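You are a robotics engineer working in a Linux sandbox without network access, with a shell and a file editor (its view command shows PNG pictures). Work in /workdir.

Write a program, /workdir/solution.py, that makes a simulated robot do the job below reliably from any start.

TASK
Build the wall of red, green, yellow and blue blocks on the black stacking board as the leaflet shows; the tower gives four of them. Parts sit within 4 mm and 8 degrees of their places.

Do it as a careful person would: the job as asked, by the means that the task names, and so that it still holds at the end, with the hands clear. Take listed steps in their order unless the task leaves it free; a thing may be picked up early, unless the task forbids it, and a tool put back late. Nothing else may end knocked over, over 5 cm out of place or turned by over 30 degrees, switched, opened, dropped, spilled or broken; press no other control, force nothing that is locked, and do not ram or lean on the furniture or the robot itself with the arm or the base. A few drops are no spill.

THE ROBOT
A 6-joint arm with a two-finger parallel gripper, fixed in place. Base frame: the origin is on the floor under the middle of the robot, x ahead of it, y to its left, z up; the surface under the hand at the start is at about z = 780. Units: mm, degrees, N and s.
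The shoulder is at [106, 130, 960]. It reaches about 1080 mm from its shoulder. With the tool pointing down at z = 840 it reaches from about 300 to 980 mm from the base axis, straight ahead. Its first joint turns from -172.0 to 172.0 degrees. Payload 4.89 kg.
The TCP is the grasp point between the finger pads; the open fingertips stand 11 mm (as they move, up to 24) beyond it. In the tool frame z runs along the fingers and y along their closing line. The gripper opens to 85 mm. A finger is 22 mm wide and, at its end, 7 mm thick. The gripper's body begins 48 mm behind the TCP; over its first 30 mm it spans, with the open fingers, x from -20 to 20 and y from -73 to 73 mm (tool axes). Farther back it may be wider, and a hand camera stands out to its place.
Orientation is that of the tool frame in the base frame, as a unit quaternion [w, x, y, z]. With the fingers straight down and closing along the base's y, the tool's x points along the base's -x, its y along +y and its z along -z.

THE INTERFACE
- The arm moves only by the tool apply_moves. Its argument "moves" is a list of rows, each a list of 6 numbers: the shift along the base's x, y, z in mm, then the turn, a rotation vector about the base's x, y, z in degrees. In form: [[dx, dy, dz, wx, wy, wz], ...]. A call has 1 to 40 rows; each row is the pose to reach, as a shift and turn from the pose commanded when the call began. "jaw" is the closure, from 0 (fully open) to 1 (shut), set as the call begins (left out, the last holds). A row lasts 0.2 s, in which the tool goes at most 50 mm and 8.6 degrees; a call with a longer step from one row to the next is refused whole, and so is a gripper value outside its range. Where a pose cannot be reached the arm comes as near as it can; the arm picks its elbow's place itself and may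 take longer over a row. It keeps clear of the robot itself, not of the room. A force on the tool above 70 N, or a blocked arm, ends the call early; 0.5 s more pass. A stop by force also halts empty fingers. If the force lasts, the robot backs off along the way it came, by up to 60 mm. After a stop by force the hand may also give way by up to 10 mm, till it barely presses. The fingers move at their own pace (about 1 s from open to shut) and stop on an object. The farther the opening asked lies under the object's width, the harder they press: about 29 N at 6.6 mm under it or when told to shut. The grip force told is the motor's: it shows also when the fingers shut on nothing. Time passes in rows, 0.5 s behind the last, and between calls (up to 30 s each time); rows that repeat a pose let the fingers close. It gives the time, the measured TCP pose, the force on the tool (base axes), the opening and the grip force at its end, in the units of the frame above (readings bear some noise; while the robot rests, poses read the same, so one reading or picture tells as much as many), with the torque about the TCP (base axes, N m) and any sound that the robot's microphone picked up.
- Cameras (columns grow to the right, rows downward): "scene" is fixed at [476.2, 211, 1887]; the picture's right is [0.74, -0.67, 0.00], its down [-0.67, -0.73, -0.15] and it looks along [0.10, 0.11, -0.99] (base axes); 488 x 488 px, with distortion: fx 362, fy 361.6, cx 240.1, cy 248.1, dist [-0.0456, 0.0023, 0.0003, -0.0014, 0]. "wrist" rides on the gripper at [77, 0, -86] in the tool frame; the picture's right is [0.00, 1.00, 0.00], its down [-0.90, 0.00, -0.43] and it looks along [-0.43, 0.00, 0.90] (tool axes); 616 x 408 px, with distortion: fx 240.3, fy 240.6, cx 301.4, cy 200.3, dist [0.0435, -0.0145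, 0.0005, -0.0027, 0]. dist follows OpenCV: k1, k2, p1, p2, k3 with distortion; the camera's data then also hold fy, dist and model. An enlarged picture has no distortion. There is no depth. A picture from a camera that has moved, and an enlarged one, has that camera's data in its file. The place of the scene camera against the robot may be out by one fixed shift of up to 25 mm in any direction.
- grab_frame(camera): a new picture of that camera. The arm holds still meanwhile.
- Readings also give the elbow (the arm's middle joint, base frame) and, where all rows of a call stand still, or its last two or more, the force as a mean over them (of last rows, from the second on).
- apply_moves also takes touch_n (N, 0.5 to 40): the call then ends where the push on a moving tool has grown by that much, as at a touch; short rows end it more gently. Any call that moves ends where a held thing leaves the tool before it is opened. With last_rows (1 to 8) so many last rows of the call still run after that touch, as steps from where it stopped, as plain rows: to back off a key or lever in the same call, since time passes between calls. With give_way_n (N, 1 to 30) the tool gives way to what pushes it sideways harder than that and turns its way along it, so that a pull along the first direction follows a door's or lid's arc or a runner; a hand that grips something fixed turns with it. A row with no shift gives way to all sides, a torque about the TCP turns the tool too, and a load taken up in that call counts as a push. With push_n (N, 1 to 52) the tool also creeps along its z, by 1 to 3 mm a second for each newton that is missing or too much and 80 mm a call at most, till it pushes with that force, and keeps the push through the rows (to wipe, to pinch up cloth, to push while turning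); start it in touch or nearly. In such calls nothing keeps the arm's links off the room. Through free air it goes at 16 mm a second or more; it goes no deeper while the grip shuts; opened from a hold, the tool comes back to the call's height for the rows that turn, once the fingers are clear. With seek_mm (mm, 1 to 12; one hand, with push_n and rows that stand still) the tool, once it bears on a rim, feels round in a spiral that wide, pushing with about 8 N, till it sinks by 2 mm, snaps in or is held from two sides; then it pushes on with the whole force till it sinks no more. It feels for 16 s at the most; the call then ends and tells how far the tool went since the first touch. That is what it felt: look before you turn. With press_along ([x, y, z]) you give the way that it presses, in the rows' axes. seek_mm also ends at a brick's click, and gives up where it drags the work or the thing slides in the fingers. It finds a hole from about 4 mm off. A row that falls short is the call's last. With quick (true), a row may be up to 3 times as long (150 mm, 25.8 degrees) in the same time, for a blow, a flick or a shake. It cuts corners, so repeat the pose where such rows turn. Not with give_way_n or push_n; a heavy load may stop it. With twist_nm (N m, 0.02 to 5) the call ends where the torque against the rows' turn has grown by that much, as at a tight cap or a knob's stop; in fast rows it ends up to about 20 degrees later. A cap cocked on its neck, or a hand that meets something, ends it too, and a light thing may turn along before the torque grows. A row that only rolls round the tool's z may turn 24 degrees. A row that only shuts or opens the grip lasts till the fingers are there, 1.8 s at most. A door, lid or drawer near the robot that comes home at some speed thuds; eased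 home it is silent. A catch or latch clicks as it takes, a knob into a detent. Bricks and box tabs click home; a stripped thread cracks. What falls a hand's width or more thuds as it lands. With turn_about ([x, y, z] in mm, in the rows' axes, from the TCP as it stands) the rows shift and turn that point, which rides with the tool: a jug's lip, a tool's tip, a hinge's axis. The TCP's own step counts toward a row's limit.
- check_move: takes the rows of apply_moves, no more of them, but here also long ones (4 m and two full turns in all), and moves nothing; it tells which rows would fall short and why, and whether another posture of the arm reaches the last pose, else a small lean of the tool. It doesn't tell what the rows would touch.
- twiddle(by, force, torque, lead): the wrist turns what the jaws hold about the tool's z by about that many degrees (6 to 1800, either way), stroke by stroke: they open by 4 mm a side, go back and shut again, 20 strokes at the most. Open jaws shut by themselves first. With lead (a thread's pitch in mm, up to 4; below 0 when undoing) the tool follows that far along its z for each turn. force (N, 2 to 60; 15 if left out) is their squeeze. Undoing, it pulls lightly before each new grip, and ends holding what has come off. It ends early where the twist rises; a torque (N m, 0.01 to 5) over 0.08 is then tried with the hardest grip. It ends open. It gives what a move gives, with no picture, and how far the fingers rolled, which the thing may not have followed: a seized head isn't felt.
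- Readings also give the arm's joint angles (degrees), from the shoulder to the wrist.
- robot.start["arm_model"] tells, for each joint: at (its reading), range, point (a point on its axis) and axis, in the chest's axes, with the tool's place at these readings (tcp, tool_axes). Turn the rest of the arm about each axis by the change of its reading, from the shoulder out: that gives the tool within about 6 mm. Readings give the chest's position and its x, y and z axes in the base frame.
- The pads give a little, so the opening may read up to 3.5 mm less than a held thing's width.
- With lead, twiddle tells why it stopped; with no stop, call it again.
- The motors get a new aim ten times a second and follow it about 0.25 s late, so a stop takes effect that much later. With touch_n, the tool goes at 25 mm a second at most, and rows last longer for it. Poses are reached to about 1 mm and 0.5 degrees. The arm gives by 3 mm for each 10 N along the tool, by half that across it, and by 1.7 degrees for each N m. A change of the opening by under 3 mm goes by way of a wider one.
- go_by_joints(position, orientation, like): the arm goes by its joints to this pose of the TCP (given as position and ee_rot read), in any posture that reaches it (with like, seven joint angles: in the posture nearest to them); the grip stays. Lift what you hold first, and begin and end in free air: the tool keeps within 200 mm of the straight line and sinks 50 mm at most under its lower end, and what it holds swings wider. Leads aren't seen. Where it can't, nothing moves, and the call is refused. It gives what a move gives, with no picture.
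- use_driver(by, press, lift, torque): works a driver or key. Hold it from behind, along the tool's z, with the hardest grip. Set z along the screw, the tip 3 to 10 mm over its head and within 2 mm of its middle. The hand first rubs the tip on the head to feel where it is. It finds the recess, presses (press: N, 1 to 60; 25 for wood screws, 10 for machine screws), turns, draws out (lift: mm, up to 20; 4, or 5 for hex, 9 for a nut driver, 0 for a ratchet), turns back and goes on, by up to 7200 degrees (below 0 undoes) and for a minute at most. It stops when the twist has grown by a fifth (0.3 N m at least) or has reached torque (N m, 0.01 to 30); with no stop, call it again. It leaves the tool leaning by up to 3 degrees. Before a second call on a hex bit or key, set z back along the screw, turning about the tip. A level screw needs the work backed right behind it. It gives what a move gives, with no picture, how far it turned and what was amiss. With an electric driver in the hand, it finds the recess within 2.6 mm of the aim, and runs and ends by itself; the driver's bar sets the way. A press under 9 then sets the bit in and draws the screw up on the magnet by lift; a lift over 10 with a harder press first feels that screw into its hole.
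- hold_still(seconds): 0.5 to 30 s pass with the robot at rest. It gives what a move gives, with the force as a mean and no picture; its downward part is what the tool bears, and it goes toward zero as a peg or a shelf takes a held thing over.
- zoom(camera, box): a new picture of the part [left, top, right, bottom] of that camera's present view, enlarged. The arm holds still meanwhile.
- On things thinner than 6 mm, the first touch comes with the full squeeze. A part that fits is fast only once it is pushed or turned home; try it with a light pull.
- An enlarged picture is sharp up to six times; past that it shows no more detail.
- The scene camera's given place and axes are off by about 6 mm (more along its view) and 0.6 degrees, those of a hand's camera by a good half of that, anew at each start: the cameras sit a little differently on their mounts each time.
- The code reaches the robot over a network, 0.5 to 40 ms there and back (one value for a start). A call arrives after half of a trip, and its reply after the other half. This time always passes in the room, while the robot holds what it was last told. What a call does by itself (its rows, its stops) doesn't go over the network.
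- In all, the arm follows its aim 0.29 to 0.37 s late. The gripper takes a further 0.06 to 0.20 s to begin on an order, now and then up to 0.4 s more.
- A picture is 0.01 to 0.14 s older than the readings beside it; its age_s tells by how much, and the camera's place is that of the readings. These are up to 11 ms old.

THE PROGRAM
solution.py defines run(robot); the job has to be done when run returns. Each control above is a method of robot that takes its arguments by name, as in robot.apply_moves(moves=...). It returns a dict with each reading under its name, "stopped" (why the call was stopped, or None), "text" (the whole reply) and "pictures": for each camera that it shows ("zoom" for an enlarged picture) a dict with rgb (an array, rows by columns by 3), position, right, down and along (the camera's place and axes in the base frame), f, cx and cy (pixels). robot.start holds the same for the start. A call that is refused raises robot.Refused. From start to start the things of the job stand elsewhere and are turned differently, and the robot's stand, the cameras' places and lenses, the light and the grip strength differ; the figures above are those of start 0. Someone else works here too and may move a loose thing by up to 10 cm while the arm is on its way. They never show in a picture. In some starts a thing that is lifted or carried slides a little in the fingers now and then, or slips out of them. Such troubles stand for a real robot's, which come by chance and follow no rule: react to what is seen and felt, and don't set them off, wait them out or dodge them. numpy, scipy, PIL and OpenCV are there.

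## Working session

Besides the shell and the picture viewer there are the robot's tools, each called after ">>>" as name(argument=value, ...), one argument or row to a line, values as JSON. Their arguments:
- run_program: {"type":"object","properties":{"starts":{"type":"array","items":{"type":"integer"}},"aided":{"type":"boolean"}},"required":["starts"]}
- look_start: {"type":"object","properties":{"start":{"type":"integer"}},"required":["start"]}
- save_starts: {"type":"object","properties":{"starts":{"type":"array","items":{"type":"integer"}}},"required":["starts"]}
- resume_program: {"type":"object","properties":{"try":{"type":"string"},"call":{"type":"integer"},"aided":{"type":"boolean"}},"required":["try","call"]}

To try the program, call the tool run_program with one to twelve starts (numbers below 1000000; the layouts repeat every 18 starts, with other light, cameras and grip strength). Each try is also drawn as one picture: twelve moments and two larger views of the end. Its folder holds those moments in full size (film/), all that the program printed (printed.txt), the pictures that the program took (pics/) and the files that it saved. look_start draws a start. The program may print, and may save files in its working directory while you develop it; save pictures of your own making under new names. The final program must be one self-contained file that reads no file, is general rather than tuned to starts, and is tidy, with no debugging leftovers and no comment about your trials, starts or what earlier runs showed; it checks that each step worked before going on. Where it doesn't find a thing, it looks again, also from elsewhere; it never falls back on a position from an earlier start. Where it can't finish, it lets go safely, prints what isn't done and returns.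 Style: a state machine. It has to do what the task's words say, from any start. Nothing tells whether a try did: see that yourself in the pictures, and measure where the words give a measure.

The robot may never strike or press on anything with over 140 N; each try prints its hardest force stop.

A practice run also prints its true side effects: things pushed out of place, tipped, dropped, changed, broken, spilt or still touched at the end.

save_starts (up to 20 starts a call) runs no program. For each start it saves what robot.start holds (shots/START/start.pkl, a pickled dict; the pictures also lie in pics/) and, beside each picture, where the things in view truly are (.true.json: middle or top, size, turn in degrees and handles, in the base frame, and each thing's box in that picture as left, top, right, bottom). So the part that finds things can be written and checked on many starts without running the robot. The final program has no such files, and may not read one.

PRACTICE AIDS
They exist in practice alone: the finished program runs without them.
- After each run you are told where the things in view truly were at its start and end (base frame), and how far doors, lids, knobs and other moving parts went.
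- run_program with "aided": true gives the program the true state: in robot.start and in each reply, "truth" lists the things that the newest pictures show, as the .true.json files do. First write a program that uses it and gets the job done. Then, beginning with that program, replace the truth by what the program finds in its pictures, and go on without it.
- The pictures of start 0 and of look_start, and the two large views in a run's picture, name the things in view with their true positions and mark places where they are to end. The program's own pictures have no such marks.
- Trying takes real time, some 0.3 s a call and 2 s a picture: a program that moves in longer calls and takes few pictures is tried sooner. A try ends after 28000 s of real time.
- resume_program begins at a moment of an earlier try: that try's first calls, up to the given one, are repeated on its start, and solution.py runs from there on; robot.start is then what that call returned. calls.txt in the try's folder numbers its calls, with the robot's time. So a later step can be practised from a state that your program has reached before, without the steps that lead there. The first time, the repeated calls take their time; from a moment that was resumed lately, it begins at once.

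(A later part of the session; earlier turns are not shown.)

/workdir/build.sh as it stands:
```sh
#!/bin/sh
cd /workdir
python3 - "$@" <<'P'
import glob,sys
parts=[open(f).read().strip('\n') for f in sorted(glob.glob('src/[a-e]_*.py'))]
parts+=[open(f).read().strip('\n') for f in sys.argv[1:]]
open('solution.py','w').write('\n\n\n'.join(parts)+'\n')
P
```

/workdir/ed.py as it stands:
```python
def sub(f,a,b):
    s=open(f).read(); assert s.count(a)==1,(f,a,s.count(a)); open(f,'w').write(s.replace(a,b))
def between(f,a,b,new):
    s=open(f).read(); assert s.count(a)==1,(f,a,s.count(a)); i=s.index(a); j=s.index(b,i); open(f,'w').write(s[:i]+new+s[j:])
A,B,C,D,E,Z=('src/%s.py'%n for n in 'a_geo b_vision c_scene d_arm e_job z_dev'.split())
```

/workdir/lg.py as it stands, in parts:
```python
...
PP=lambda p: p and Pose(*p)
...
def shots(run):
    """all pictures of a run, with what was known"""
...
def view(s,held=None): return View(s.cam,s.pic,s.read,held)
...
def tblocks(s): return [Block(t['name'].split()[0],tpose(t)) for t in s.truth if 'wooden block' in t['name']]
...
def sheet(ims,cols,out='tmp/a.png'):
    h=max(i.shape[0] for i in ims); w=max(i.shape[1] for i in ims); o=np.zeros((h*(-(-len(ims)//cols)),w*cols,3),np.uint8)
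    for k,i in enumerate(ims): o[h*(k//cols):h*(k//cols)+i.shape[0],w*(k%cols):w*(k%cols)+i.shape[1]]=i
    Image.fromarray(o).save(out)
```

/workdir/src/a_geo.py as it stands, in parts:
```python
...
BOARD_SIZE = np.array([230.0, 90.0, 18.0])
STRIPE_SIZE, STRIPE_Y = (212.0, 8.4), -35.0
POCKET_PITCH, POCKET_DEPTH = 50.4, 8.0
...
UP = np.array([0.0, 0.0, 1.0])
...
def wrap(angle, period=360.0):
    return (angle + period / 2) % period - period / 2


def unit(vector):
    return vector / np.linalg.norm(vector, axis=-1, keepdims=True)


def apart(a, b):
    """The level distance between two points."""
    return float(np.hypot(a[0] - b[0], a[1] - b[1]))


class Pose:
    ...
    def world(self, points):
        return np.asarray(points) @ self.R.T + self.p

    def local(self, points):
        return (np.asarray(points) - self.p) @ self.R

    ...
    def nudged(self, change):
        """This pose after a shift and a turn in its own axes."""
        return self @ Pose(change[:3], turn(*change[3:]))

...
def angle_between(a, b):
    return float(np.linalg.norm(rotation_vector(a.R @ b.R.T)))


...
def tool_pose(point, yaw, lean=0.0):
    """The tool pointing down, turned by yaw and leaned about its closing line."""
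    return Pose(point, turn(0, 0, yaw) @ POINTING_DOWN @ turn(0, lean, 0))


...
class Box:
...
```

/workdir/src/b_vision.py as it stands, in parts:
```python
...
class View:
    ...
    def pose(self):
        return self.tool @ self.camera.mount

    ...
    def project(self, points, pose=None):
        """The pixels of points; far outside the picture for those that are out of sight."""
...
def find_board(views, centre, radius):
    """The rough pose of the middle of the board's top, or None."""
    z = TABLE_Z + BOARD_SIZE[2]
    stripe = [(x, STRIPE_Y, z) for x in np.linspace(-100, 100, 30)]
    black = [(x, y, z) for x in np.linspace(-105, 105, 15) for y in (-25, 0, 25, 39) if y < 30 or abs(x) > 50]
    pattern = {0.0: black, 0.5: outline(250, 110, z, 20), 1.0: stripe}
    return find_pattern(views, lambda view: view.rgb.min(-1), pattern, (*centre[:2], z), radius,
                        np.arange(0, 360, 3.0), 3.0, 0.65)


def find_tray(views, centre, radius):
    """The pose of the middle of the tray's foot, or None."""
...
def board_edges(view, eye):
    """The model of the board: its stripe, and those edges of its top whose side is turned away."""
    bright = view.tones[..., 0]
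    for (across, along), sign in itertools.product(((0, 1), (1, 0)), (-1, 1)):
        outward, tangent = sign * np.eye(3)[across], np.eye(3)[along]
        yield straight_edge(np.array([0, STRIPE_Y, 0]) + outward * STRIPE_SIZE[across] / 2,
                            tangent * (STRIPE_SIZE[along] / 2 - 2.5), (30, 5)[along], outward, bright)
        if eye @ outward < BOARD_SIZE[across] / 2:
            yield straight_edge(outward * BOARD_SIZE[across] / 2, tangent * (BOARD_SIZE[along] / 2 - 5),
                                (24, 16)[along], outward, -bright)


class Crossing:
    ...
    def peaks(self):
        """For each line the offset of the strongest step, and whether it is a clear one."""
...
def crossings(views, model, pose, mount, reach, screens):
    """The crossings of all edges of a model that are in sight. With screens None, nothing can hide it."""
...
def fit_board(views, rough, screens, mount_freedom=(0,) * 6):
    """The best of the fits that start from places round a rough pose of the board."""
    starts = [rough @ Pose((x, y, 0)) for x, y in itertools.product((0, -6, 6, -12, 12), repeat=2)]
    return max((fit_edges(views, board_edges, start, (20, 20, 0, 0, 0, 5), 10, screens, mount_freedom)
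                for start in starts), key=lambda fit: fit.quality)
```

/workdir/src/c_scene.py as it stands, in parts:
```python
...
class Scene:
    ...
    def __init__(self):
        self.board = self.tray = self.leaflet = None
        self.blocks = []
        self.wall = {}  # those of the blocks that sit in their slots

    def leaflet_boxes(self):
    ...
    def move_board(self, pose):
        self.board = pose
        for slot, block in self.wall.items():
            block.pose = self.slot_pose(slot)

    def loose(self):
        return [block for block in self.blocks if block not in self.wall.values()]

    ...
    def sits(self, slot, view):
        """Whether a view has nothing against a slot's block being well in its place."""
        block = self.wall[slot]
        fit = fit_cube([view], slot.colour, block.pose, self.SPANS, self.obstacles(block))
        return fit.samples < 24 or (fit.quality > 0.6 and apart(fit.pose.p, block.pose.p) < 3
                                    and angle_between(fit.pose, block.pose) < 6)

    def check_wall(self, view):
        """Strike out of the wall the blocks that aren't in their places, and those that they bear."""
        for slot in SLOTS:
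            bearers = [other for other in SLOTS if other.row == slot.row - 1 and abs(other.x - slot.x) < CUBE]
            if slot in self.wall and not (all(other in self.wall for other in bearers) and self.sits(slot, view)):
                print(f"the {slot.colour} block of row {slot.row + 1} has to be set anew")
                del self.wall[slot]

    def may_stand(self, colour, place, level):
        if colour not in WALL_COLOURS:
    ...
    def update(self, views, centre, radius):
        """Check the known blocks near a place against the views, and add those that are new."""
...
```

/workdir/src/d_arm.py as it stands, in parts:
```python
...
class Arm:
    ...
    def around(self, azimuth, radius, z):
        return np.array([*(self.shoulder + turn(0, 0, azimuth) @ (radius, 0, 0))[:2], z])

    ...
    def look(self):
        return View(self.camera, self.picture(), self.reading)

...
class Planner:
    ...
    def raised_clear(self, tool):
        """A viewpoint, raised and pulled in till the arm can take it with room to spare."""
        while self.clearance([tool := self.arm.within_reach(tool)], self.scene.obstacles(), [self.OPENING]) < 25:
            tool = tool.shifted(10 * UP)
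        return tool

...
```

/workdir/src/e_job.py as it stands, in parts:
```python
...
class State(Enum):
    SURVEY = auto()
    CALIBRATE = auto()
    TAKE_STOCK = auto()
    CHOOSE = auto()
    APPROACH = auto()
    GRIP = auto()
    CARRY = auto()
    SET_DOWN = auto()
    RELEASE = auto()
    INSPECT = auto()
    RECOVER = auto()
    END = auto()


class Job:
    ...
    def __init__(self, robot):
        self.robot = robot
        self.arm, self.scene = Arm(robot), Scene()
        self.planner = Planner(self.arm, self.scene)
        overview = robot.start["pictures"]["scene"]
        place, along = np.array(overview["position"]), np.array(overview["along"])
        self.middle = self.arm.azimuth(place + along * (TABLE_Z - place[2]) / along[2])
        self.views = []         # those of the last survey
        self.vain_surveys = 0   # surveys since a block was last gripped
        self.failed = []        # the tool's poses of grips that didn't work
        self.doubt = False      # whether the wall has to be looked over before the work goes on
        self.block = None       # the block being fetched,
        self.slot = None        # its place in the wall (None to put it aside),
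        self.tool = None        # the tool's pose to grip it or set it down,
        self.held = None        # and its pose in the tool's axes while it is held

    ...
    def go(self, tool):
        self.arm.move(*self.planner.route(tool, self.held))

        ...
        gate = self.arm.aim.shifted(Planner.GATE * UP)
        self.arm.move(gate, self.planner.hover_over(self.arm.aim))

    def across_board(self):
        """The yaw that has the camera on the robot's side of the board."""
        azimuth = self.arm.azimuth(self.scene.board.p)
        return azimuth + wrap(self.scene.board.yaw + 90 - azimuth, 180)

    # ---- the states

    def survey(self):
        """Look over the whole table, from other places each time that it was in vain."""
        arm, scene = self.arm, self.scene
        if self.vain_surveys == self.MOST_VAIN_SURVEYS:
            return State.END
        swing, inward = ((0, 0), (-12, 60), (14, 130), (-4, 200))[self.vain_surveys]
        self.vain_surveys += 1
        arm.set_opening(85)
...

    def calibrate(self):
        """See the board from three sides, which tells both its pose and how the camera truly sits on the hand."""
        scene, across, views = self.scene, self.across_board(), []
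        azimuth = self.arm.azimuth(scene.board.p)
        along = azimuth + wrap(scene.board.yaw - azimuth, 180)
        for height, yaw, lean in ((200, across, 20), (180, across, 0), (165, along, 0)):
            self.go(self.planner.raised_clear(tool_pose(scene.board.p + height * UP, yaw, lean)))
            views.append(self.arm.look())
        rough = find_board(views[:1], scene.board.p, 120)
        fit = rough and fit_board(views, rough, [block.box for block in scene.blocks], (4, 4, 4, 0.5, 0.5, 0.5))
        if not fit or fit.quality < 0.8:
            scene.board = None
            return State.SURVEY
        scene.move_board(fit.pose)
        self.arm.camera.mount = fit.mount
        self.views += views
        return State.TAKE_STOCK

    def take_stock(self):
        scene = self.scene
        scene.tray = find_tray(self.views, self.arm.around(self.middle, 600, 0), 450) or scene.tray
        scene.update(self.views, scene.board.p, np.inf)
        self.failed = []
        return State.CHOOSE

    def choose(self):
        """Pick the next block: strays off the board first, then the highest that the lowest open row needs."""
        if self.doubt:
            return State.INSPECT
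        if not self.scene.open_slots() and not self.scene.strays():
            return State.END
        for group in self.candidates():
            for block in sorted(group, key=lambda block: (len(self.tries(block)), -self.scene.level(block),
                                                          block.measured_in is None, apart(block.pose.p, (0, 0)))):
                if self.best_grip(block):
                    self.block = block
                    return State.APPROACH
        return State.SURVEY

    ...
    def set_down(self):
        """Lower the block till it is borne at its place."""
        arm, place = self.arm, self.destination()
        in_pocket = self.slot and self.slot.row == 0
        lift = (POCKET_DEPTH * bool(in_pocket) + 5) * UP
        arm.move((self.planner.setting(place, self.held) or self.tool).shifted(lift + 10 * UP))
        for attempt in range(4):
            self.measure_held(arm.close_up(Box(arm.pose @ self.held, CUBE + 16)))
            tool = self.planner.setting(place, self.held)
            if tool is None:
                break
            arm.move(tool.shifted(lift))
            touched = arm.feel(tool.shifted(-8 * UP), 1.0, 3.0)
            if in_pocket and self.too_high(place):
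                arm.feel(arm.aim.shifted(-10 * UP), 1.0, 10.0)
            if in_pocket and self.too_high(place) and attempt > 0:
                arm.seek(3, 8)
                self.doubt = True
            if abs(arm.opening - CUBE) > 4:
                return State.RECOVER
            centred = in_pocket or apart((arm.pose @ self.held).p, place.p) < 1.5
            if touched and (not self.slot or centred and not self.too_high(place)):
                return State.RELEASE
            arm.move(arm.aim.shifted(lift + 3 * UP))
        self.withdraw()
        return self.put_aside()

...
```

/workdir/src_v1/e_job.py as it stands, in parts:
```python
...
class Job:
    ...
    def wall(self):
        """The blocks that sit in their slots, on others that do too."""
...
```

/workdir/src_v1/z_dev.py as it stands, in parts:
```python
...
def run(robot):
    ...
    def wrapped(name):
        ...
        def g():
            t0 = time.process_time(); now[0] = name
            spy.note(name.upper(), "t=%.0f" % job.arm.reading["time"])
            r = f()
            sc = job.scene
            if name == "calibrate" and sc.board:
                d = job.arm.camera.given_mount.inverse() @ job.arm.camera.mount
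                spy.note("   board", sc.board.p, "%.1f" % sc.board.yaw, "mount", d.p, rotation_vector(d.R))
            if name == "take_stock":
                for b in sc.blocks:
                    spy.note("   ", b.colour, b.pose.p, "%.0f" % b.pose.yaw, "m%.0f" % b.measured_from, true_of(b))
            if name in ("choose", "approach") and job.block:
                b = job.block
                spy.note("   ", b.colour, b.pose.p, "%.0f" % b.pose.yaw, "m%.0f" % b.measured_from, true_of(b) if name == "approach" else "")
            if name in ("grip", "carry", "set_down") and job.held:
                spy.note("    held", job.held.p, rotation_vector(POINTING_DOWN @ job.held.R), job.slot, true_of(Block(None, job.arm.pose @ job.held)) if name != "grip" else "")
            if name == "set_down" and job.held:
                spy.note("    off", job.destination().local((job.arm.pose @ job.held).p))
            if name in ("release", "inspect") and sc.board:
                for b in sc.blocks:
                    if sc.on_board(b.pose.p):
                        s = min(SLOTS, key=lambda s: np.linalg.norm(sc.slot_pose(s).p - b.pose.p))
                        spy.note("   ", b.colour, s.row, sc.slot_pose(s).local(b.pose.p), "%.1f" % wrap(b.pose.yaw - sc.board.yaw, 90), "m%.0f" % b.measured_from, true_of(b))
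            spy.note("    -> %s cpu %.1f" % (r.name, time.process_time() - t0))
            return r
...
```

```bash
cd /workdir && cat > t18.py <<'E'
# bundle adjustment of mount + board model over all board views of a run
from lg import *
from scipy.optimize import least_squares
np.set_printoptions(precision=2)
for run in sys.argv[1:]:
    S=shots(run); cam=S[0].cam; L=[]; board=PP(S[-1].info['board']); m0=cam.mount
    for s in S:
        if s.state in('calibrate','carry','inspect','release','set_down') and (s.state in('calibrate','inspect','release') or s.info['slot']):
            v=view(s,PP(s.next['held']) if s.state in('carry','set_down') else None)
            for c in crossings([v],board_edges,board,m0,2,[Box(b.pose,38) for b in tblocks(s)]):
                t,u=c.peaks(); L.append((c,t,u,s.state,s.zoom))
    def res(x,L,free):
        x=x*free; pose=board.nudged(x[:6]); m=m0.nudged(x[6:12]); out=[]
        for c,t,u,_,_ in L:
            p=c.points.copy(); stripe=(abs(p[:,0])<107)&(abs(p[:,1]+35)<5)
            q=p.copy()
            q[stripe,0]*=1+x[12]/106; q[stripe,1]=-35+x[13]+(p[stripe,1]+35)*(1+x[14]/4.2); q[stripe,2]+=x[17]
            q[~stripe,0]*=1+x[15]/115; q[~stripe,1]*=1+x[16]/45
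            px=c.view.project(pose.world(q),c.view.tool@m)
            out.append(((((px-c.pixels)*c.normals).sum(1)/c.step-t)*u))
        return np.concatenate(out+[x*.05])
    print(run,len(L))
    for name,sel,free in (('calib',lambda l:l[3]=='calibrate',[1,1,0,0,0,1]+[1]*6+[0]*6),('all',lambda l:1,[1,1,0,0,0,1]+[1]*6+[0]*6),('all+model',lambda l:1,[1,1,0,0,0,1]+[1]*6+[1]*5+[0]),('all+model+z',lambda l:1,[1,1,1,0,0,1]+[1]*6+[1]*6)):
        LL=[l for l in L if sel(l)]; r=least_squares(res,np.zeros(18),args=(LL,np.array(free)),loss='cauchy',f_scale=1.,max_nfev=8); x=r.x*free
        m=m0.nudged(x[6:12]); h=m.world(m0.local([0,0,17.]))-[0,0,17]
        print('  %-12s'%name,'board',x[[0,1,2,5]],'mount',m.p-m0.p,x[9:12],'model',x[12:],'in-hand shift',h,'rms %.2f'%np.median(abs(r.fun)))
E
python3 t18.py 010_start2 010_start3 010_start4 010_start1
```

```text
010_start2 180
  calib        board [-0.03 -0.24 -0.    0.06] mount [ 0.09 -0.07  0.08] [-0.03  0.01 -0.04] model [0. 0. 0. 0. 0. 0.] in-hand shift [ 0.04 -0.02  0.04] rms 0.23
  all          board [-0.12 -0.26 -0.   -0.17] mount [ 1.05 -0.07  0.07] [-0.15 -0.07  0.21] model [0. 0. 0. 0. 0. 0.] in-hand shift [ 0.78 -0.33 -0.13] rms 0.44
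  all+model    board [-0.03 -0.12 -0.   -0.18] mount [ 0.92 -0.13  0.29] [-0.14 -0.08  0.22] model [-0.51 -0.09 -0.07 -0.05 -0.05  0.  ] in-hand shift [ 0.67 -0.41  0.1 ] rms 0.42
  all+model+z  board [-0.2  -0.31  0.14 -0.17] mount [-0.58  0.13 -0.38] [ 0.12 -0.09  0.2 ] model [-0.8   0.03 -0.09  0.09 -0.    1.08] in-hand shift [-0.36 -0.16 -0.22] rms 0.38
010_start3 218
  calib        board [ 0.16 -0.19  0.    0.04] mount [-0.04 -0.13 -0.01] [0.01 0.03 0.01] model [0. 0. 0. 0. 0. 0.] in-hand shift [-0.02 -0.07 -0.  ] rms 0.23
  all          board [ 0.18 -0.14  0.    0.08] mount [ 0.88 -0.28  0.22] [-0.14  0.03 -0.03] model [0. 0. 0. 0. 0. 0.] in-hand shift [ 0.64 -0.21  0.03] rms 0.43
  all+model    board [ 0.14 -0.01  0.    0.07] mount [ 1.38 -0.29  0.23] [-0.23  0.03 -0.03] model [-0.33 -0.23 -0.01  0.05  0.01  0.  ] in-hand shift [ 0.98 -0.22 -0.07] rms 0.39
  all+model+z  board [ 0.42 -0.32 -0.78  0.07] mount [ 0.54 -0.72  0.57] [-0.1   0.05 -0.01] model [-0.78 -0.06 -0.04  0.23  0.1   1.56] in-hand shift [ 0.37 -0.6   0.43] rms 0.35
010_start4 150
  calib        board [-0.19 -0.83 -0.   -0.01] mount [-0.06 -0.01 -0.03] [ 0.01  0.01 -0.03] model [0. 0. 0. 0. 0. 0.] in-hand shift [-0.04  0.01 -0.02] rms 0.30
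  all          board [-0.35 -0.88 -0.   -0.14] mount [-0.93  0.74 -0.38] [ 0.17 -0.23  0.16] model [0. 0. 0. 0. 0. 0.] in-hand shift [-0.62  0.19 -0.17] rms 0.49
  all+model    board [-0.37 -0.81 -0.   -0.16] mount [-1.2   0.83 -0.03] [ 0.18 -0.25  0.17] model [-0.77 -0.12 -0.06 -0.15 -0.13  0.  ] in-hand shift [-0.86  0.22  0.2 ] rms 0.45
  all+model+z  board [-0.48 -0.81 -0.56 -0.14] mount [-1.09  0.97  0.34] [ 0.15 -0.28  0.14] model [-0.8   0.08 -0.08 -0.02 -0.08  1.35] in-hand shift [-0.81  0.3   0.52] rms 0.45
010_start1 177
  calib        board [ 0.06 -0.39  0.    0.  ] mount [-0.2  -0.19 -0.08] [0.04 0.04 0.02] model [0. 0. 0. 0. 0. 0.] in-hand shift [-0.12 -0.11 -0.02] rms 0.16
  all          board [ 0.26 -0.44  0.    0.13] mount [ 1.96 -1.27  0.81] [-0.38  0.18 -0.  ] model [0. 0. 0. 0. 0. 0.] in-hand shift [ 1.26 -0.87  0.29] rms 0.44
  all+model    board [ 0.27 -0.36  0.    0.14] mount [ 2.08 -1.25  1.03] [-0.42  0.18 -0.02] model [-0.6  -0.1  -0.08 -0.06 -0.08  0.  ] in-hand shift [ 1.33 -0.85  0.46] rms 0.40
  all+model+z  board [ 0.35 -0.38 -0.43  0.14] mount [ 1.35 -1.25  1.12] [-0.3   0.16 -0.01] model [-0.83 -0.04 -0.1   0.08 -0.03  0.85] in-hand shift [ 0.81 -0.88  0.72] rms 0.37
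```

```bash
cd /workdir && cat > t19.py <<'E'
# board model (stripe length, y, width, z; edge rounding), per run with free mount
from lg import *
from scipy.optimize import least_squares
np.set_printoptions(precision=2)
for run in sys.argv[1:]:
    S=shots(run); cam=S[0].cam; L=[]; board=PP(S[-1].info['board']); m0=cam.mount
    for s in S:
        if s.state in('calibrate','carry','inspect','release','set_down') and (s.state in('calibrate','inspect','release') or s.info['slot']):
            v=view(s,PP(s.next['held']) if s.state in('carry','set_down') else None)
            for c in crossings([v],board_edges,board,m0,2,[Box(b.pose,38) for b in tblocks(s)]):
                t,u=c.peaks(); L.append((c,t,u,s.state,s.zoom))
    def res(x,L,free):
        x=x*free; pose=board.nudged(x[:6]); m=m0.nudged(x[6:12]); out=[]
        for c,t,u,_,zoom in L:
            p=c.points; q=p.copy()
            if abs(p[0,0])<107 and abs(p[0,1]+35)<5:
                q[:,0]*=1+x[12]/106; q[:,1]=-35+x[13]+(p[:,1]+35)*(1+x[14]/4.2); q[:,2]+=x[15]
            else:
                o=np.array([np.sign(p[0,0]),0,0]) if abs(p[0,0])>114 else np.array([0,np.sign(p[0,1]),0]); al=np.cross(o,UP)
                si=board.local(c.view.pose.p)-p[0]; si=unit(si-al*(si@al)); n=np.cross(al,si); n*=np.sign(n@o)
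                q+=x[16]*(n-o-UP)+x[17]*o
            px=c.view.project(pose.world(q),c.view.tool@m)
            out.append(((((px-c.pixels)*c.normals).sum(1)/c.step-t)*u))
        return np.concatenate(out+[x*.05])
    print(run,len(L))
    for name,sel,free in (('all',lambda l:1,[1,1,0,0,0,1]+[1]*6+[1]*5+[0]),('all+size',lambda l:1,[1,1,0,0,0,1]+[1]*6+[1]*6),('zoom',lambda l:l[4] or l[3]=='calibrate',[1,1,0,0,0,1]+[1]*6+[1]*6)):
        LL=[l for l in L if sel(l)]; r=least_squares(res,np.zeros(18),args=(LL,np.array(free)),loss='cauchy',f_scale=1.,max_nfev=8); x=r.x*free
        m=m0.nudged(x[6:12]); h=m.world(m0.local([0,0,17.]))-[0,0,17]
        print('  %-9s'%name,'board',x[[0,1,5]],'mount',m.p-m0.p,x[9:12],'model',x[12:],'in-hand shift',h,'rms %.2f'%np.median(abs(r.fun)))
E
python3 t19.py 010_start2 010_start3 010_start4 010_start1; python3 - <<'E'
import sys; sys.path.insert(0,'/workdir')
from lg import *
S=shots('010_start3'); s=[s for s in S if s.state=='set_down'][1]; z=[s for s in S if s.state=='inspect' and s.zoom][0]
sheet([cv2.resize(s.pic['rgb'],None,fx=1.5,fy=1.5),cv2.resize(z.pic['rgb'],None,fx=1.5,fy=1.5)],2)
E
```

```text
010_start2 180
  all       board [-0.2  -0.33 -0.17] mount [-0.51  0.17 -0.04] [ 0.09 -0.1   0.2 ] model [-0.89  0.07 -0.09  1.14  0.05  0.  ] in-hand shift [-0.33 -0.14  0.08] rms 0.39
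  all+size  board [-0.2  -0.33 -0.17] mount [-0.52  0.18 -0.03] [ 0.09 -0.1   0.2 ] model [-0.9   0.08 -0.09  1.17 -0.11 -0.05] in-hand shift [-0.35 -0.13  0.09] rms 0.39
  zoom      board [-0.12 -0.35 -0.13] mount [ 0.35  0.15 -0.05] [-0.01 -0.1   0.13] model [-0.74 -0.08 -0.11  0.7  -0.04 -0.04] in-hand shift [ 0.33 -0.12 -0.07] rms 0.43
010_start3 218
  all       board [ 0.39 -0.3   0.07] mount [ 0.62 -0.71  0.99] [-0.16  0.06 -0.01] model [-0.94  0.02 -0.04  0.81  0.84  0.  ] in-hand shift [ 0.35 -0.59  0.79] rms 0.34
  all+size  board [ 0.39 -0.3   0.07] mount [ 0.65 -0.72  0.99] [-0.15  0.06 -0.01] model [-0.91  0.   -0.04  0.75  1.11  0.08] in-hand shift [ 0.39 -0.59  0.79] rms 0.34
  zoom      board [ 0.6  -0.4   0.05] mount [ 0.11 -0.64  0.38] [-0.02  0.   -0.03] model [-0.89  0.01 -0.07  1.07  0.36  0.  ] in-hand shift [ 0.08 -0.62  0.36] rms 0.34
010_start4 150
  all       board [-0.45 -0.82 -0.14] mount [-0.92  0.97  0.57] [ 0.11 -0.28  0.14] model [-0.82  0.08 -0.08  0.63  1.19  0.  ] in-hand shift [-0.71  0.3   0.71] rms 0.43
  all+size  board [-0.45 -0.82 -0.14] mount [-0.88  0.97  0.63] [ 0.11 -0.28  0.14] model [-0.82  0.08 -0.08  0.57  1.35  0.02] in-hand shift [-0.68  0.3   0.76] rms 0.43
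  zoom      board [-0.59 -0.83 -0.13] mount [-0.45  0.95  0.16] [ 0.04 -0.28  0.04] model [-0.5  -0.04 -0.11  0.46  0.58 -0.03] in-hand shift [-0.37  0.33  0.2 ] rms 0.35
010_start1 177
  all       board [ 0.34 -0.39  0.14] mount [ 1.32 -1.25  1.26] [-0.3   0.16 -0.01] model [-0.88 -0.01 -0.1   0.43  0.66  0.  ] in-hand shift [ 0.78 -0.88  0.85] rms 0.37
  all+size  board [ 0.34 -0.39  0.13] mount [ 1.33 -1.25  1.26] [-0.3   0.16 -0.01] model [-0.88 -0.01 -0.1   0.43  0.67  0.  ] in-hand shift [ 0.78 -0.88  0.85] rms 0.37
  zoom      board [ 0.54 -0.45  0.13] mount [ 0.81 -1.21  0.73] [-0.2   0.12 -0.05] model [-0.95 -0.02 -0.12  0.9  -0.1  -0.12] in-hand shift [ 0.45 -0.92  0.46] rms 0.37
```

View /workdir/tmp/a.png

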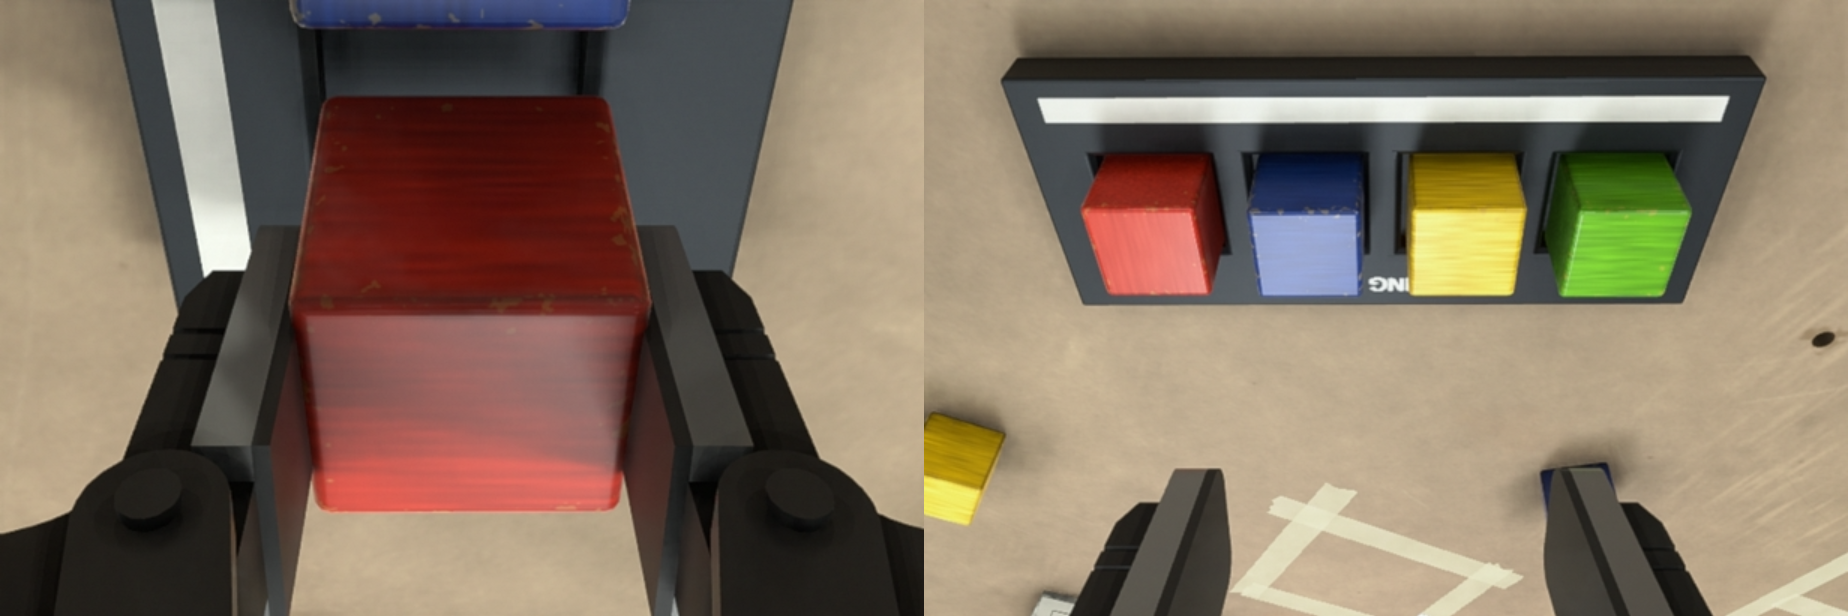

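```bash
cd /workdir && python3 - <<'E'
from ed import *
sub(A,"STRIPE_SIZE, STRIPE_Y = (212.0, 8.4), -35.0","STRIPE_SIZE, STRIPE_MIDDLE = (210.3, 8.2), np.array([0.0, -35.0, 0.8])")
sub(B,"(x, STRIPE_Y, z)","(x, STRIPE_MIDDLE[1], z)")
sub(B,"np.array([0, STRIPE_Y, 0]) + outward","STRIPE_MIDDLE + outward")
sub(E,"    TAKE_STOCK = auto()\n","    TAKE_STOCK = auto()\n    REFINE = auto()\n")
between(E,"    def calibrate(self):","    def choose(self):",'''    def calibrate(self):
        """See the board from three sides, which tells both its pose and how the camera truly sits on the hand."""
        scene, across = self.scene, self.across_board()
        azimuth = self.arm.azimuth(scene.board.p)
        along = azimuth + wrap(scene.board.yaw - azimuth, 180)
        views = self.board_views((200, across, 20), (180, across, 0), (165, along, 0))
        rough = find_board(views[:1], scene.board.p, 120)
        if not rough or not self.adopt_calibration(views, rough):
            scene.board = None
            return State.SURVEY
        self.views += views
        self.refined = False
        return State.TAKE_STOCK

    def take_stock(self):
        scene = self.scene
        scene.tray = find_tray(self.views, self.arm.around(self.middle, 600, 0), 450) or scene.tray
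        scene.update(self.views, scene.board.p, np.inf)
        self.failed = []
        return State.CHOOSE if self.refined else State.REFINE

    def refine(self):
        """With the things round the board known, add views from as close as a held block will be."""
        azimuth = self.arm.azimuth(self.scene.board.p)
        views = self.board_views(*((50, azimuth + yaw, 0) for yaw in (80, 0, -80)))
        self.refined = self.adopt_calibration(self.views[-3:] + views, self.scene.board)
        return State.CHOOSE if self.refined else State.CALIBRATE

''')
sub(E,"    # ---- the states\n",'''    def board_views(self, *viewpoints):
        """Look at the board with the hand over its middle, at each given height, yaw and lean."""
        views = []
        for height, yaw, lean in viewpoints:
            self.go(self.planner.raised_clear(tool_pose(self.scene.board.p + height * UP, yaw, lean)))
            views.append(self.arm.look())
        return views

    def adopt_calibration(self, views, rough):
        """Fit the board's pose and the camera's mount together; returns whether the views agree on them."""
        fit = fit_board(views, rough, [block.box for block in self.scene.blocks], (4, 4, 4, 0.5, 0.5, 0.5))
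        if fit.quality > 0.8:
            self.scene.move_board(fit.pose)
            self.arm.camera.mount = fit.mount
        return fit.quality > 0.8

    # ---- the states
''')
sub(E,"        self.vain_surveys = 0   #","        self.refined = False    # whether the camera has been calibrated from close by\n        self.vain_surveys = 0   #")
sub(E,"place.p) < 1.5\n","place.p) < 1.0 + 0.3 * attempt\n")
sub(C,'''        return fit.samples < 24 or (fit.quality > 0.6 and apart(fit.pose.p, block.pose.p) < 3
                                    and angle_between(fit.pose, block.pose) < 6)''','''        return fit.samples < 40 or (fit.quality > 0.6 and apart(fit.pose.p, block.pose.p) < self.tolerance
                                    and angle_between(fit.pose, block.pose) < 2 * self.tolerance)''')
sub(C,"                del self.wall[slot]\n","                del self.wall[slot]\n                self.tolerance = min(4.0, self.tolerance + 0.4)\n")
sub(C,"        self.wall = {}  # those of the blocks that sit in their slots\n","        self.wall = {}        # those of the blocks that sit in their slots,\n        self.tolerance = 3.0  # and how far off they may seem to be\n")
sub(Z,'if name == "calibrate" and sc.board','if name in ("calibrate", "refine") and sc.board')
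sub(Z,'if name in ("release", "inspect") and sc.board:','if name in ("inspect",) and sc.board:')
sub(Z,'''                for b in sc.blocks:
                    if sc.on_board''','''                for b in sc.loose():
                    if sc.on_board''')
E
./build.sh src/z_dev.py; sed -i "s/'calibrate','carry'/'calibrate','refine','carry'/; s/in('calibrate','inspect'/in('calibrate','refine','inspect'/" t18.py
```

```text
(no output)
```

>>> run_program(
  starts=[5,6,7,9,10,11],
  aided=true,
)

```text
start 5: the program ran to its end; ended at 346 s after 168 calls; force stops 0; side effects: none; picture: runs/011_start5/film.png
truly, at the start (base frame, mm): stacking board middle [474.0, 454.0, 789.0], turned -39.0 degrees; green wooden block middle [280.0, 608.0, 797.0], turned -86.0 degrees; yellow wooden block middle [714.0, 52.0, 802.0], turned -128.0 degrees; blue wooden block middle [361.0, 778.0, 937.0], turned 66.0 degrees; red wooden block middle [361.0, 778.0, 902.0], turned 61.0 degrees; red wooden block middle [360.0, 778.0, 867.0], turned 59.0 degrees; green wooden block middle [385.0, 708.0, 797.0], turned 123.0 degrees; yellow wooden block middle [465.0, 121.0, 797.0], turned 51.0 degrees; blue wooden block middle [224.0, 735.0, 797.0], turned -53.0 degrees; red wooden block middle [361.0, 779.0, 832.0], turned 62.0 degrees
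truly, at the end (base frame, mm): stacking board middle [474.0, 454.0, 789.0], turned -39.0 degrees; green wooden block middle [415.0, 501.0, 807.0], turned -39.0 degrees; yellow wooden block middle [512.0, 423.0, 842.0], turned -129.0 degrees; blue wooden block middle [493.0, 439.0, 807.0], turned -39.0 degrees; red wooden block middle [532.0, 407.0, 807.0], turned -39.0 degrees; red wooden block middle [433.0, 486.0, 842.0], turned -39.0 degrees; green wooden block middle [473.0, 453.0, 842.0], turned 141.0 degrees; yellow wooden block middle [454.0, 470.0, 807.0], turned 52.0 degrees; blue wooden block middle [453.0, 470.0, 877.0], turned -129.0 degrees; red wooden block middle [492.0, 439.0, 877.0], turned -38.0 degrees
truly, parts that move: pendant enabling bar slides from 0 (shut) to 2 (open) mm: -0 at the start, -0 to -0 on the way, -0 at the end; green test key slides from 0 (shut) to 2 (open) mm: -0 at the start, -0 to -0 on the way, -0 at the end; tester power switch turns from -18 (shut) to 18 (open) degrees: -18 at the start, -18 to -18 on the way, -18 at the end
blue block set in the wall; 1 in place
red block set in the wall; 2 in place
yellow block set in the wall; 3 in place
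green block set in the wall; 4 in place
red block set in the wall; 5 in place
yellow block set in the wall; 6 in place
green block set in the wall; 7 in place
red block set in the wall; 8 in place
blue block set in the wall; 9 in place
the wall is built

start 6: the program ran to its end; ended at 302 s after 152 calls; force stops 0; side effects: none; picture: runs/011_start6/film.png
truly, at the start (base frame, mm): stacking board middle [551.0, 252.0, 789.0], turned -132.0 degrees; green wooden block middle [414.0, 606.0, 797.0], turned -112.0 degrees; yellow wooden block middle [729.0, 49.0, 802.0], turned -87.0 degrees; blue wooden block middle [424.0, 817.0, 937.0], turned 36.0 degrees; red wooden block middle [425.0, 817.0, 902.0], turned 31.0 degrees; red wooden block middle [424.0, 817.0, 867.0], turned 29.0 degrees; green wooden block middle [341.0, 454.0, 797.0], turned 84.0 degrees; yellow wooden block middle [531.0, 462.0, 797.0], turned 75.0 degrees; blue wooden block middle [214.0, 536.0, 797.0], turned -131.0 degrees; red wooden block middle [425.0, 818.0, 832.0], turned 32.0 degrees; white wooden block middle [668.0, 97.0, 802.0], turned 71.0 degrees; orange wooden block middle [645.0, 38.0, 802.0], turned 59.0 degrees; block tray middle [707.0, 96.0, 793.0], turned 66.0 degrees
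truly, at the end (base frame, mm): stacking board middle [551.0, 252.0, 789.0], turned -132.0 degrees; green wooden block middle [550.0, 252.0, 842.0], turned -132.0 degrees; yellow wooden block middle [516.0, 214.0, 842.0], turned -42.0 degrees; blue wooden block middle [533.0, 233.0, 807.0], turned 48.0 degrees; red wooden block middle [500.0, 195.0, 807.0], turned 48.0 degrees; red wooden block middle [424.0, 817.0, 867.0], turned 29.0 degrees; green wooden block middle [601.0, 307.0, 807.0], turned 48.0 degrees; yellow wooden block middle [567.0, 270.0, 807.0], turned 48.0 degrees; blue wooden block middle [214.0, 536.0, 797.0], turned -131.0 degrees; red wooden block middle [425.0, 818.0, 832.0], turned 32.0 degrees
truly, parts that move: pendant enabling bar slides from 0 (shut) to 2 (open) mm: -0 at the start, -0 to -0 on the way, -0 at the end; pendant speed key slides from 0 (shut) to 2 (open) mm: -0 at the start, -0 to -0 on the way, -0 at the end; pendant store key slides from 0 (shut) to 2 (open) mm: -0 at the start, -0 to -0 on the way, -0 at the end; green test key slides from 0 (shut) to 2 (open) mm: -0 at the start, -0 to -0 on the way, -0 at the end; tester power switch turns from -18 (shut) to 18 (open) degrees: -18 at the start, -18 to -18 on the way, -18 at the end
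blue block set in the wall; 1 in place
red block set in the wall; 2 in place
green block set in the wall; 3 in place
yellow block set in the wall; 4 in place
yellow block set in the wall; 5 in place
green block set in the wall; 6 in place
survey was cut short: the arm fell short
the hand could not be taken away: the arm fell short
not done, still missing: red in row 2, blue in row 3, red in row 3

start 7: the program ran to its end; ended at 333 s after 167 calls; force stops 0; side effects: none; picture: runs/011_start7/film.png
truly, at the start (base frame, mm): stacking board middle [483.0, 277.0, 789.0], turned 50.0 degrees; green wooden block middle [513.0, 480.0, 797.0], turned -122.0 degrees; yellow wooden block middle [828.0, 60.0, 802.0], turned -113.0 degrees; blue wooden block middle [426.0, 785.0, 937.0], turned 14.0 degrees; red wooden block middle [426.0, 785.0, 902.0], turned 9.0 degrees; red wooden block middle [425.0, 785.0, 867.0], turned 7.0 degrees; green wooden block middle [380.0, 728.0, 797.0], turned 165.0 degrees; yellow wooden block middle [740.0, 213.0, 797.0], turned -134.0 degrees; blue wooden block middle [471.0, 541.0, 797.0], turned 69.0 degrees; red wooden block middle [427.0, 785.0, 832.0], turned 10.0 degrees
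truly, at the end (base frame, mm): stacking board middle [483.0, 277.0, 789.0], turned 50.0 degrees; green wooden block middle [434.0, 219.0, 807.0], turned -130.0 degrees; yellow wooden block middle [514.0, 316.0, 842.0], turned -40.0 degrees; blue wooden block middle [499.0, 296.0, 807.0], turned 50.0 degrees; red wooden block middle [532.0, 335.0, 807.0], turned 50.0 degrees; red wooden block middle [450.0, 238.0, 842.0], turned 50.0 degrees; green wooden block middle [481.0, 277.0, 842.0], turned 140.0 degrees; yellow wooden block middle [466.0, 259.0, 807.0], turned -130.0 degrees; blue wooden block middle [466.0, 257.0, 877.0], turned 50.0 degrees; red wooden block middle [499.0, 296.0, 877.0], turned 50.0 degrees
truly, parts that move: pendant enabling bar slides from 0 (shut) to 2 (open) mm: -0 at the start, -0 to -0 on the way, -0 at the end; pendant store key slides from 0 (shut) to 2 (open) mm: -0 at the start, -0 to -0 on the way, -0 at the end; pendant speed key slides from 0 (shut) to 2 (open) mm: -0 at the start, -0 to -0 on the way, -0 at the end; pendant home key slides from 0 (shut) to 2 (open) mm: -0 at the start, -0 to -0 on the way, -0 at the end
blue block set in the wall; 1 in place
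red block set in the wall; 2 in place
green block set in the wall; 3 in place
yellow block set in the wall; 4 in place
red block set in the wall; 5 in place
green block set in the wall; 6 in place
yellow block set in the wall; 7 in place
red block set in the wall; 8 in place
blue block set in the wall; 9 in place
the wall is built

start 9: the program ran to its end; ended at 393 s after 198 calls; force stops 0; side effects: none; picture: runs/011_start9/film.png
truly, at the start (base frame, mm): stacking board middle [490.0, 451.0, 789.0], turned 156.0 degrees; green wooden block middle [354.0, 771.0, 797.0], turned 152.0 degrees; yellow wooden block middle [815.0, 211.0, 802.0], turned 33.0 degrees; blue wooden block middle [411.0, 806.0, 937.0], turned 47.0 degrees; red wooden block middle [411.0, 806.0, 902.0], turned 42.0 degrees; red wooden block middle [411.0, 806.0, 867.0], turned 40.0 degrees; green wooden block middle [309.0, 916.0, 797.0], turned 43.0 degrees; yellow wooden block middle [642.0, 297.0, 797.0], turned 40.0 degrees; blue wooden block middle [508.0, 600.0, 797.0], turned -123.0 degrees; red wooden block middle [411.0, 807.0, 832.0], turned 43.0 degrees; orange wooden block middle [707.0, 196.0, 802.0], turned 30.0 degrees; white wooden block middle [757.0, 236.0, 802.0], turned 42.0 degrees; block tray middle [790.0, 216.0, 793.0], turned 37.0 degrees
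truly, at the end (base frame, mm): stacking board middle [489.0, 451.0, 789.0], turned 156.0 degrees; green wooden block middle [559.0, 421.0, 807.0], turned 66.0 degrees; yellow wooden block middle [443.0, 472.0, 842.0], turned 66.0 degrees; blue wooden block middle [468.0, 462.0, 807.0], turned -24.0 degrees; red wooden block middle [420.0, 481.0, 807.0], turned -24.0 degrees; red wooden block middle [535.0, 431.0, 842.0], turned -24.0 degrees; green wooden block middle [489.0, 451.0, 842.0], turned -24.0 degrees; yellow wooden block middle [512.0, 440.0, 807.0], turned -24.0 degrees; blue wooden block middle [513.0, 441.0, 877.0], turned 156.0 degrees; red wooden block middle [466.0, 461.0, 877.0], turned -24.0 degrees
truly, parts that move: pendant enabling bar slides from 0 (shut) to 2 (open) mm: -0 at the start, -0 to -0 on the way, -0 at the end; pendant speed key slides from 0 (shut) to 2 (open) mm: -0 at the start, -0 to -0 on the way, -0 at the end
blue block set in the wall; 1 in place
red block set in the wall; 2 in place
yellow block set in the wall; 3 in place
green block set in the wall; 4 in place
red block set in the wall; 5 in place
yellow block set in the wall; 6 in place
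green block set in the wall; 7 in place
the green block of row 2 has to be set anew
green block set in the wall; 7 in place
red block set in the wall; 8 in place
blue block set in the wall; 9 in place
the wall is built

start 10: the program ran to its end; ended at 394 s after 181 calls; force stops 0; side effects: none; picture: runs/011_start10/film.png
truly, at the start (base frame, mm): stacking board middle [451.0, 378.0, 789.0], turned -178.0 degrees; green wooden block middle [382.0, 661.0, 797.0], turned -62.0 degrees; yellow wooden block middle [776.0, 194.0, 802.0], turned -130.0 degrees; blue wooden block middle [373.0, 769.0, 937.0], turned 65.0 degrees; red wooden block middle [373.0, 770.0, 902.0], turned 60.0 degrees; red wooden block middle [373.0, 769.0, 867.0], turned 58.0 degrees; green wooden block middle [491.0, 571.0, 797.0], turned -106.0 degrees; yellow wooden block middle [645.0, 516.0, 797.0], turned -93.0 degrees; blue wooden block middle [317.0, 610.0, 797.0], turned 34.0 degrees; red wooden block middle [373.0, 770.0, 832.0], turned 61.0 degrees; orange wooden block middle [633.0, 186.0, 802.0], turned 8.0 degrees; white wooden block middle [694.0, 204.0, 802.0], turned 20.0 degrees; block tray middle [717.0, 173.0, 793.0], turned 15.0 degrees
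truly, at the end (base frame, mm): stacking board middle [425.0, 457.0, 789.0], turned 178.0 degrees; green wooden block middle [424.0, 457.0, 842.0], turned -92.0 degrees; yellow wooden block middle [449.0, 455.0, 807.0], turned 178.0 degrees; blue wooden block middle [400.0, 458.0, 807.0], turned -2.0 degrees; red wooden block middle [349.0, 461.0, 807.0], turned -2.0 degrees; red wooden block middle [475.0, 454.0, 842.0], turned -2.0 degrees; green wooden block middle [500.0, 454.0, 807.0], turned 178.0 degrees; yellow wooden block middle [374.0, 458.0, 842.0], turned -92.0 degrees; blue wooden block middle [449.0, 455.0, 877.0], turned -2.0 degrees; red wooden block middle [400.0, 457.0, 877.0], turned -2.0 degrees; orange wooden block middle [633.0, 186.0, 802.0], turned 8.0 degrees
truly, parts that move: pendant enabling bar slides from 0 (shut) to 2 (open) mm: -0 at the start, -0 to -0 on the way, -0 at the end; pendant store key slides from 0 (shut) to 2 (open) mm: -0 at the start, -0 to -0 on the way, -0 at the end; pendant home key slides from 0 (shut) to 2 (open) mm: -0 at the start, -0 to -0 on the way, -0 at the end; tester power switch turns from -18 (shut) to 18 (open) degrees: -18 at the start, -18 to -18 on the way, -18 at the end; pendant speed key slides from 0 (shut) to 2 (open) mm: -0 at the start, -0 to -0 on the way, -0 at the end
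blue block set in the wall; 1 in place
red block set in the wall; 2 in place
green block set in the wall; 3 in place
yellow block set in the wall; 4 in place
red block set in the wall; 5 in place
green block set in the wall; 6 in place
yellow block set in the wall; 7 in place
red block set in the wall; 8 in place
blue block set in the wall; 9 in place
the wall is built

start 11: the program ran to its end; ended at 341 s after 168 calls; force stops 0; side effects: none; picture: runs/011_start11/film.png
truly, at the start (base frame, mm): stacking board middle [622.0, 197.0, 789.0], turned 81.0 degrees; green wooden block middle [357.0, 619.0, 797.0], turned 164.0 degrees; yellow wooden block middle [782.0, -67.0, 802.0], turned 96.0 degrees; blue wooden block middle [427.0, 718.0, 937.0], turned 14.0 degrees; red wooden block middle [428.0, 718.0, 902.0], turned 9.0 degrees; red wooden block middle [427.0, 718.0, 867.0], turned 7.0 degrees; green wooden block middle [234.0, 506.0, 797.0], turned 11.0 degrees; yellow wooden block middle [840.0, 222.0, 797.0], turned 44.0 degrees; blue wooden block middle [679.0, 417.0, 797.0], turned 94.0 degrees; red wooden block middle [428.0, 719.0, 832.0], turned 10.0 degrees; orange wooden block middle [734.0, -3.0, 802.0], turned 18.0 degrees; white wooden block middle [791.0, 26.0, 802.0], turned 30.0 degrees; block tray middle [819.0, 0.0, 793.0], turned 25.0 degrees
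truly, at the end (base frame, mm): stacking board middle [622.0, 197.0, 789.0], turned 81.0 degrees; green wooden block middle [622.0, 197.0, 842.0], turned 172.0 degrees; yellow wooden block middle [618.0, 173.0, 807.0], turned 81.0 degrees; blue wooden block middle [627.0, 223.0, 807.0], turned -99.0 degrees; red wooden block middle [634.0, 272.0, 807.0], turned -99.0 degrees; red wooden block middle [614.0, 147.0, 842.0], turned -9.0 degrees; green wooden block middle [611.0, 123.0, 807.0], turned -99.0 degrees; yellow wooden block middle [629.0, 247.0, 842.0], turned 81.0 degrees; blue wooden block middle [618.0, 173.0, 877.0], turned -9.0 degrees; red wooden block middle [625.0, 222.0, 877.0], turned -99.0 degrees
truly, parts that move: pendant enabling bar slides from 0 (shut) to 2 (open) mm: -0 at the start, -0 to -0 on the way, -0 at the end; green test key slides from 0 (shut) to 2 (open) mm: -0 at the start, -0 to -0 on the way, -0 at the end; tester power switch turns from -18 (shut) to 18 (open) degrees: -18 at the start, -18 to -18 on the way, -18 at the end; pendant home key slides from 0 (shut) to 2 (open) mm: -0 at the start, -0 to -0 on the way, -0 at the end; pendant speed key slides from 0 (shut) to 2 (open) mm: -0 at the start, -0 to -0 on the way, -0 at the end; pendant store key slides from 0 (shut) to 2 (open) mm: -0 at the start, -0 to -0 on the way, -0 at the end
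blue block set in the wall; 1 in place
red block set in the wall; 2 in place
green block set in the wall; 3 in place
yellow block set in the wall; 4 in place
red block set in the wall; 5 in place
green block set in the wall; 6 in place
yellow block set in the wall; 7 in place
red block set in the wall; 8 in place
blue block set in the wall; 9 in place
the wall is built
```

```bash
cd /workdir && grep -v '^   #' runs/011_start6/trace.txt | grep -E -A1 '^(TAKE|APPROACH|SURVEY|RECOVER|REFINE|CALIB)|^    (None|red)' | grep -v '^--' | cut -c1-140 | tail -75; python3 score.py 011_start5 011_start7 011_start9 011_start10 011_start11
```

```text
SURVEY t=0
    -> CALIBRATE cpu 2.4
CALIBRATE t=15
   board [550.5 251.8 798. ] -132.1 mount [-1.6  0.9  4.7] [-0.5  0.1 -0.5]
TAKE_STOCK t=29
    blue [423.8 817.7 937.5] 36 m421 [err [-0.2  0.7  0.5] 0.2 blu]
    red [423.8 817.7 902.5] 36 minf [err [-1.2  0.7  0.5] 5.2 red]
    red [423.8 817.7 867.5] 36 minf [err [-0.2  0.7  0.5] 7.2 red]
    red [423.8 817.7 832.5] 36 minf [err [-1.2 -0.3  0.5] 4.2 red]
    None [423.8 817.7 797.5] 36 minf [err [ -1.2  -0.3 -34.5] 4.2 red]
    blue [214.2 536.3 797.5] 48 m447 [err [0.2 0.3 0.5] -1.2 blu]
REFINE t=29
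   board [550.6 251.8 798. ] -132.0 mount [-2.   1.   4.6] [-0.5  0.2 -0.5]
APPROACH t=56
    blue [424.7 817.4 937.5] 37 m202 [err [0.7 0.4 0.5] 1.2 blu]
    red [423.8 817.7 902.5] 36 minf 
    -> APPROACH cpu 0.1
APPROACH t=96
    red [424.9 817.3 902.5] 32 m189 [err [-0.1  0.3  0.5] 0.7 red]
    -> GRIP cpu 0.4
APPROACH t=125
    green [341.3 455.  797.5] -5 m203 [err [0.3 1.  0.5] 1.3 gre]
APPROACH t=151
    yellow [531.5 462.4 797.5] 75 m201 [err [0.5 0.4 0.5] -0.3 yel]
APPROACH t=181
    yellow [729.7  48.7 802.5] 3 m209 [err [ 0.7 -0.3  0.5] 0.5 yel]
APPROACH t=205
    green [414.3 606.2 797.5] 69 m201 [err [0.3 0.2 0.5] 0.6 gre]
SURVEY t=230
    -> TAKE_STOCK cpu 0.6
TAKE_STOCK t=246
    red [423.4 816.8 867.5] 30 m473 [err [-0.6 -0.2  0.5] 0.8 red]
    red [424.2 817.5 832.5] 32 m501 [err [-0.8 -0.5  0.5] -0.0 red]
    None [423.8 817.7 797.5] 36 minf [err [ -1.2  -0.3 -34.5] 4.2 red]
    blue [213.9 536.6 797.5] 48 m274 [err [-0.1  0.6  0.5] -1.1 blu]
    red [499.6 195.8 807.5] -132 minf [err [-0.4  0.8  0.5] 0.0 red]
    green [600.8 308.2 807.5] -132 minf [err [-0.2  1.2  0.5] 0.0 gre]
SURVEY t=246
    -> TAKE_STOCK cpu 0.5
TAKE_STOCK t=269
    red [423.4 816.8 867.5] 30 m473 [err [-0.6 -0.2  0.5] 0.8 red]
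    red [424.2 817.5 832.5] 32 m501 [err [-0.8 -0.5  0.5] -0.0 red]
    None [423.8 817.7 797.5] 36 minf [err [ -1.2  -0.3 -34.5] 4.2 red]
    blue [213.9 536.6 797.5] 48 m274 [err [-0.1  0.6  0.5] -1.1 blu]
    red [499.6 195.8 807.5] -132 minf [err [-0.4  0.8  0.5] 0.0 red]
    green [600.8 308.2 807.5] -132 minf [err [-0.2  1.2  0.5] 0.0 gre]
SURVEY t=269
    -> TAKE_STOCK cpu 5.2
TAKE_STOCK t=290
    red [423.4 816.8 867.5] 30 m473 [err [-0.6 -0.2  0.5] 0.8 red]
    red [424.2 817.5 832.5] 32 m501 [err [-0.8 -0.5  0.5] -0.0 red]
    None [423.8 817.7 797.5] 36 minf [err [ -1.2  -0.3 -34.5] 4.2 red]
    blue [213.9 536.6 797.5] 48 m274 [err [-0.1  0.6  0.5] -1.1 blu]
    red [499.6 195.8 807.5] -132 minf [err [-0.4  0.8  0.5] 0.0 red]
    green [600.8 308.2 807.5] -132 minf [err [-0.2  1.2  0.5] 0.0 gre]
SURVEY t=290
RECOVER t=301
    -> SURVEY cpu 0.0
SURVEY t=301
    -> END cpu 0.0
011_start5 true off 0.6 0.4 1.0 0.9 1.9 1.4 1.4 1.4 1.8 | rel err 0.8/1.1 off<1.0 ang<0.5 q>0.99 n>66; ins err 1.0/1.9 off<1.9 ang<2.6 q>0.76 n>17;
011_start7 true off 0.4 1.5 0.4 0.4 0.7 2.0 1.5 1.1 0.4 | rel err 0.7/1.4 off<1.1 ang<0.5 q>0.98 n>66; ins err 0.8/1.2 off<1.7 ang<5.7 q>0.82 n>19;
011_start9 true off 1.2 0.8 2.2 0.8 0.5 0.0 0.5 1.0 0.3 | rel err 0.5/0.6 off<1.4 ang<0.6 q>0.91 n>66; ins err 1.2/2.2 off<4.3 ang<5.6 q>0.74 n>17;
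011_start10 true off 0.7 1.6 0.2 1.4 1.3 1.0 1.0 1.6 0.9 | rel err 0.7/1.0 off<1.0 ang<0.2 q>0.94 n>66; ins err 0.7/1.8 off<2.2 ang<4.8 q>0.86 n>18;
011_start11 true off 1.1 0.9 1.5 0.4 0.2 0.0 0.9 0.9 0.9 | rel err 0.8/1.3 off<0.7 ang<0.5 q>0.98 n>66; ins err 0.9/1.7 off<1.7 ang<4.9 q>0.84 n>19;
3 bad
```

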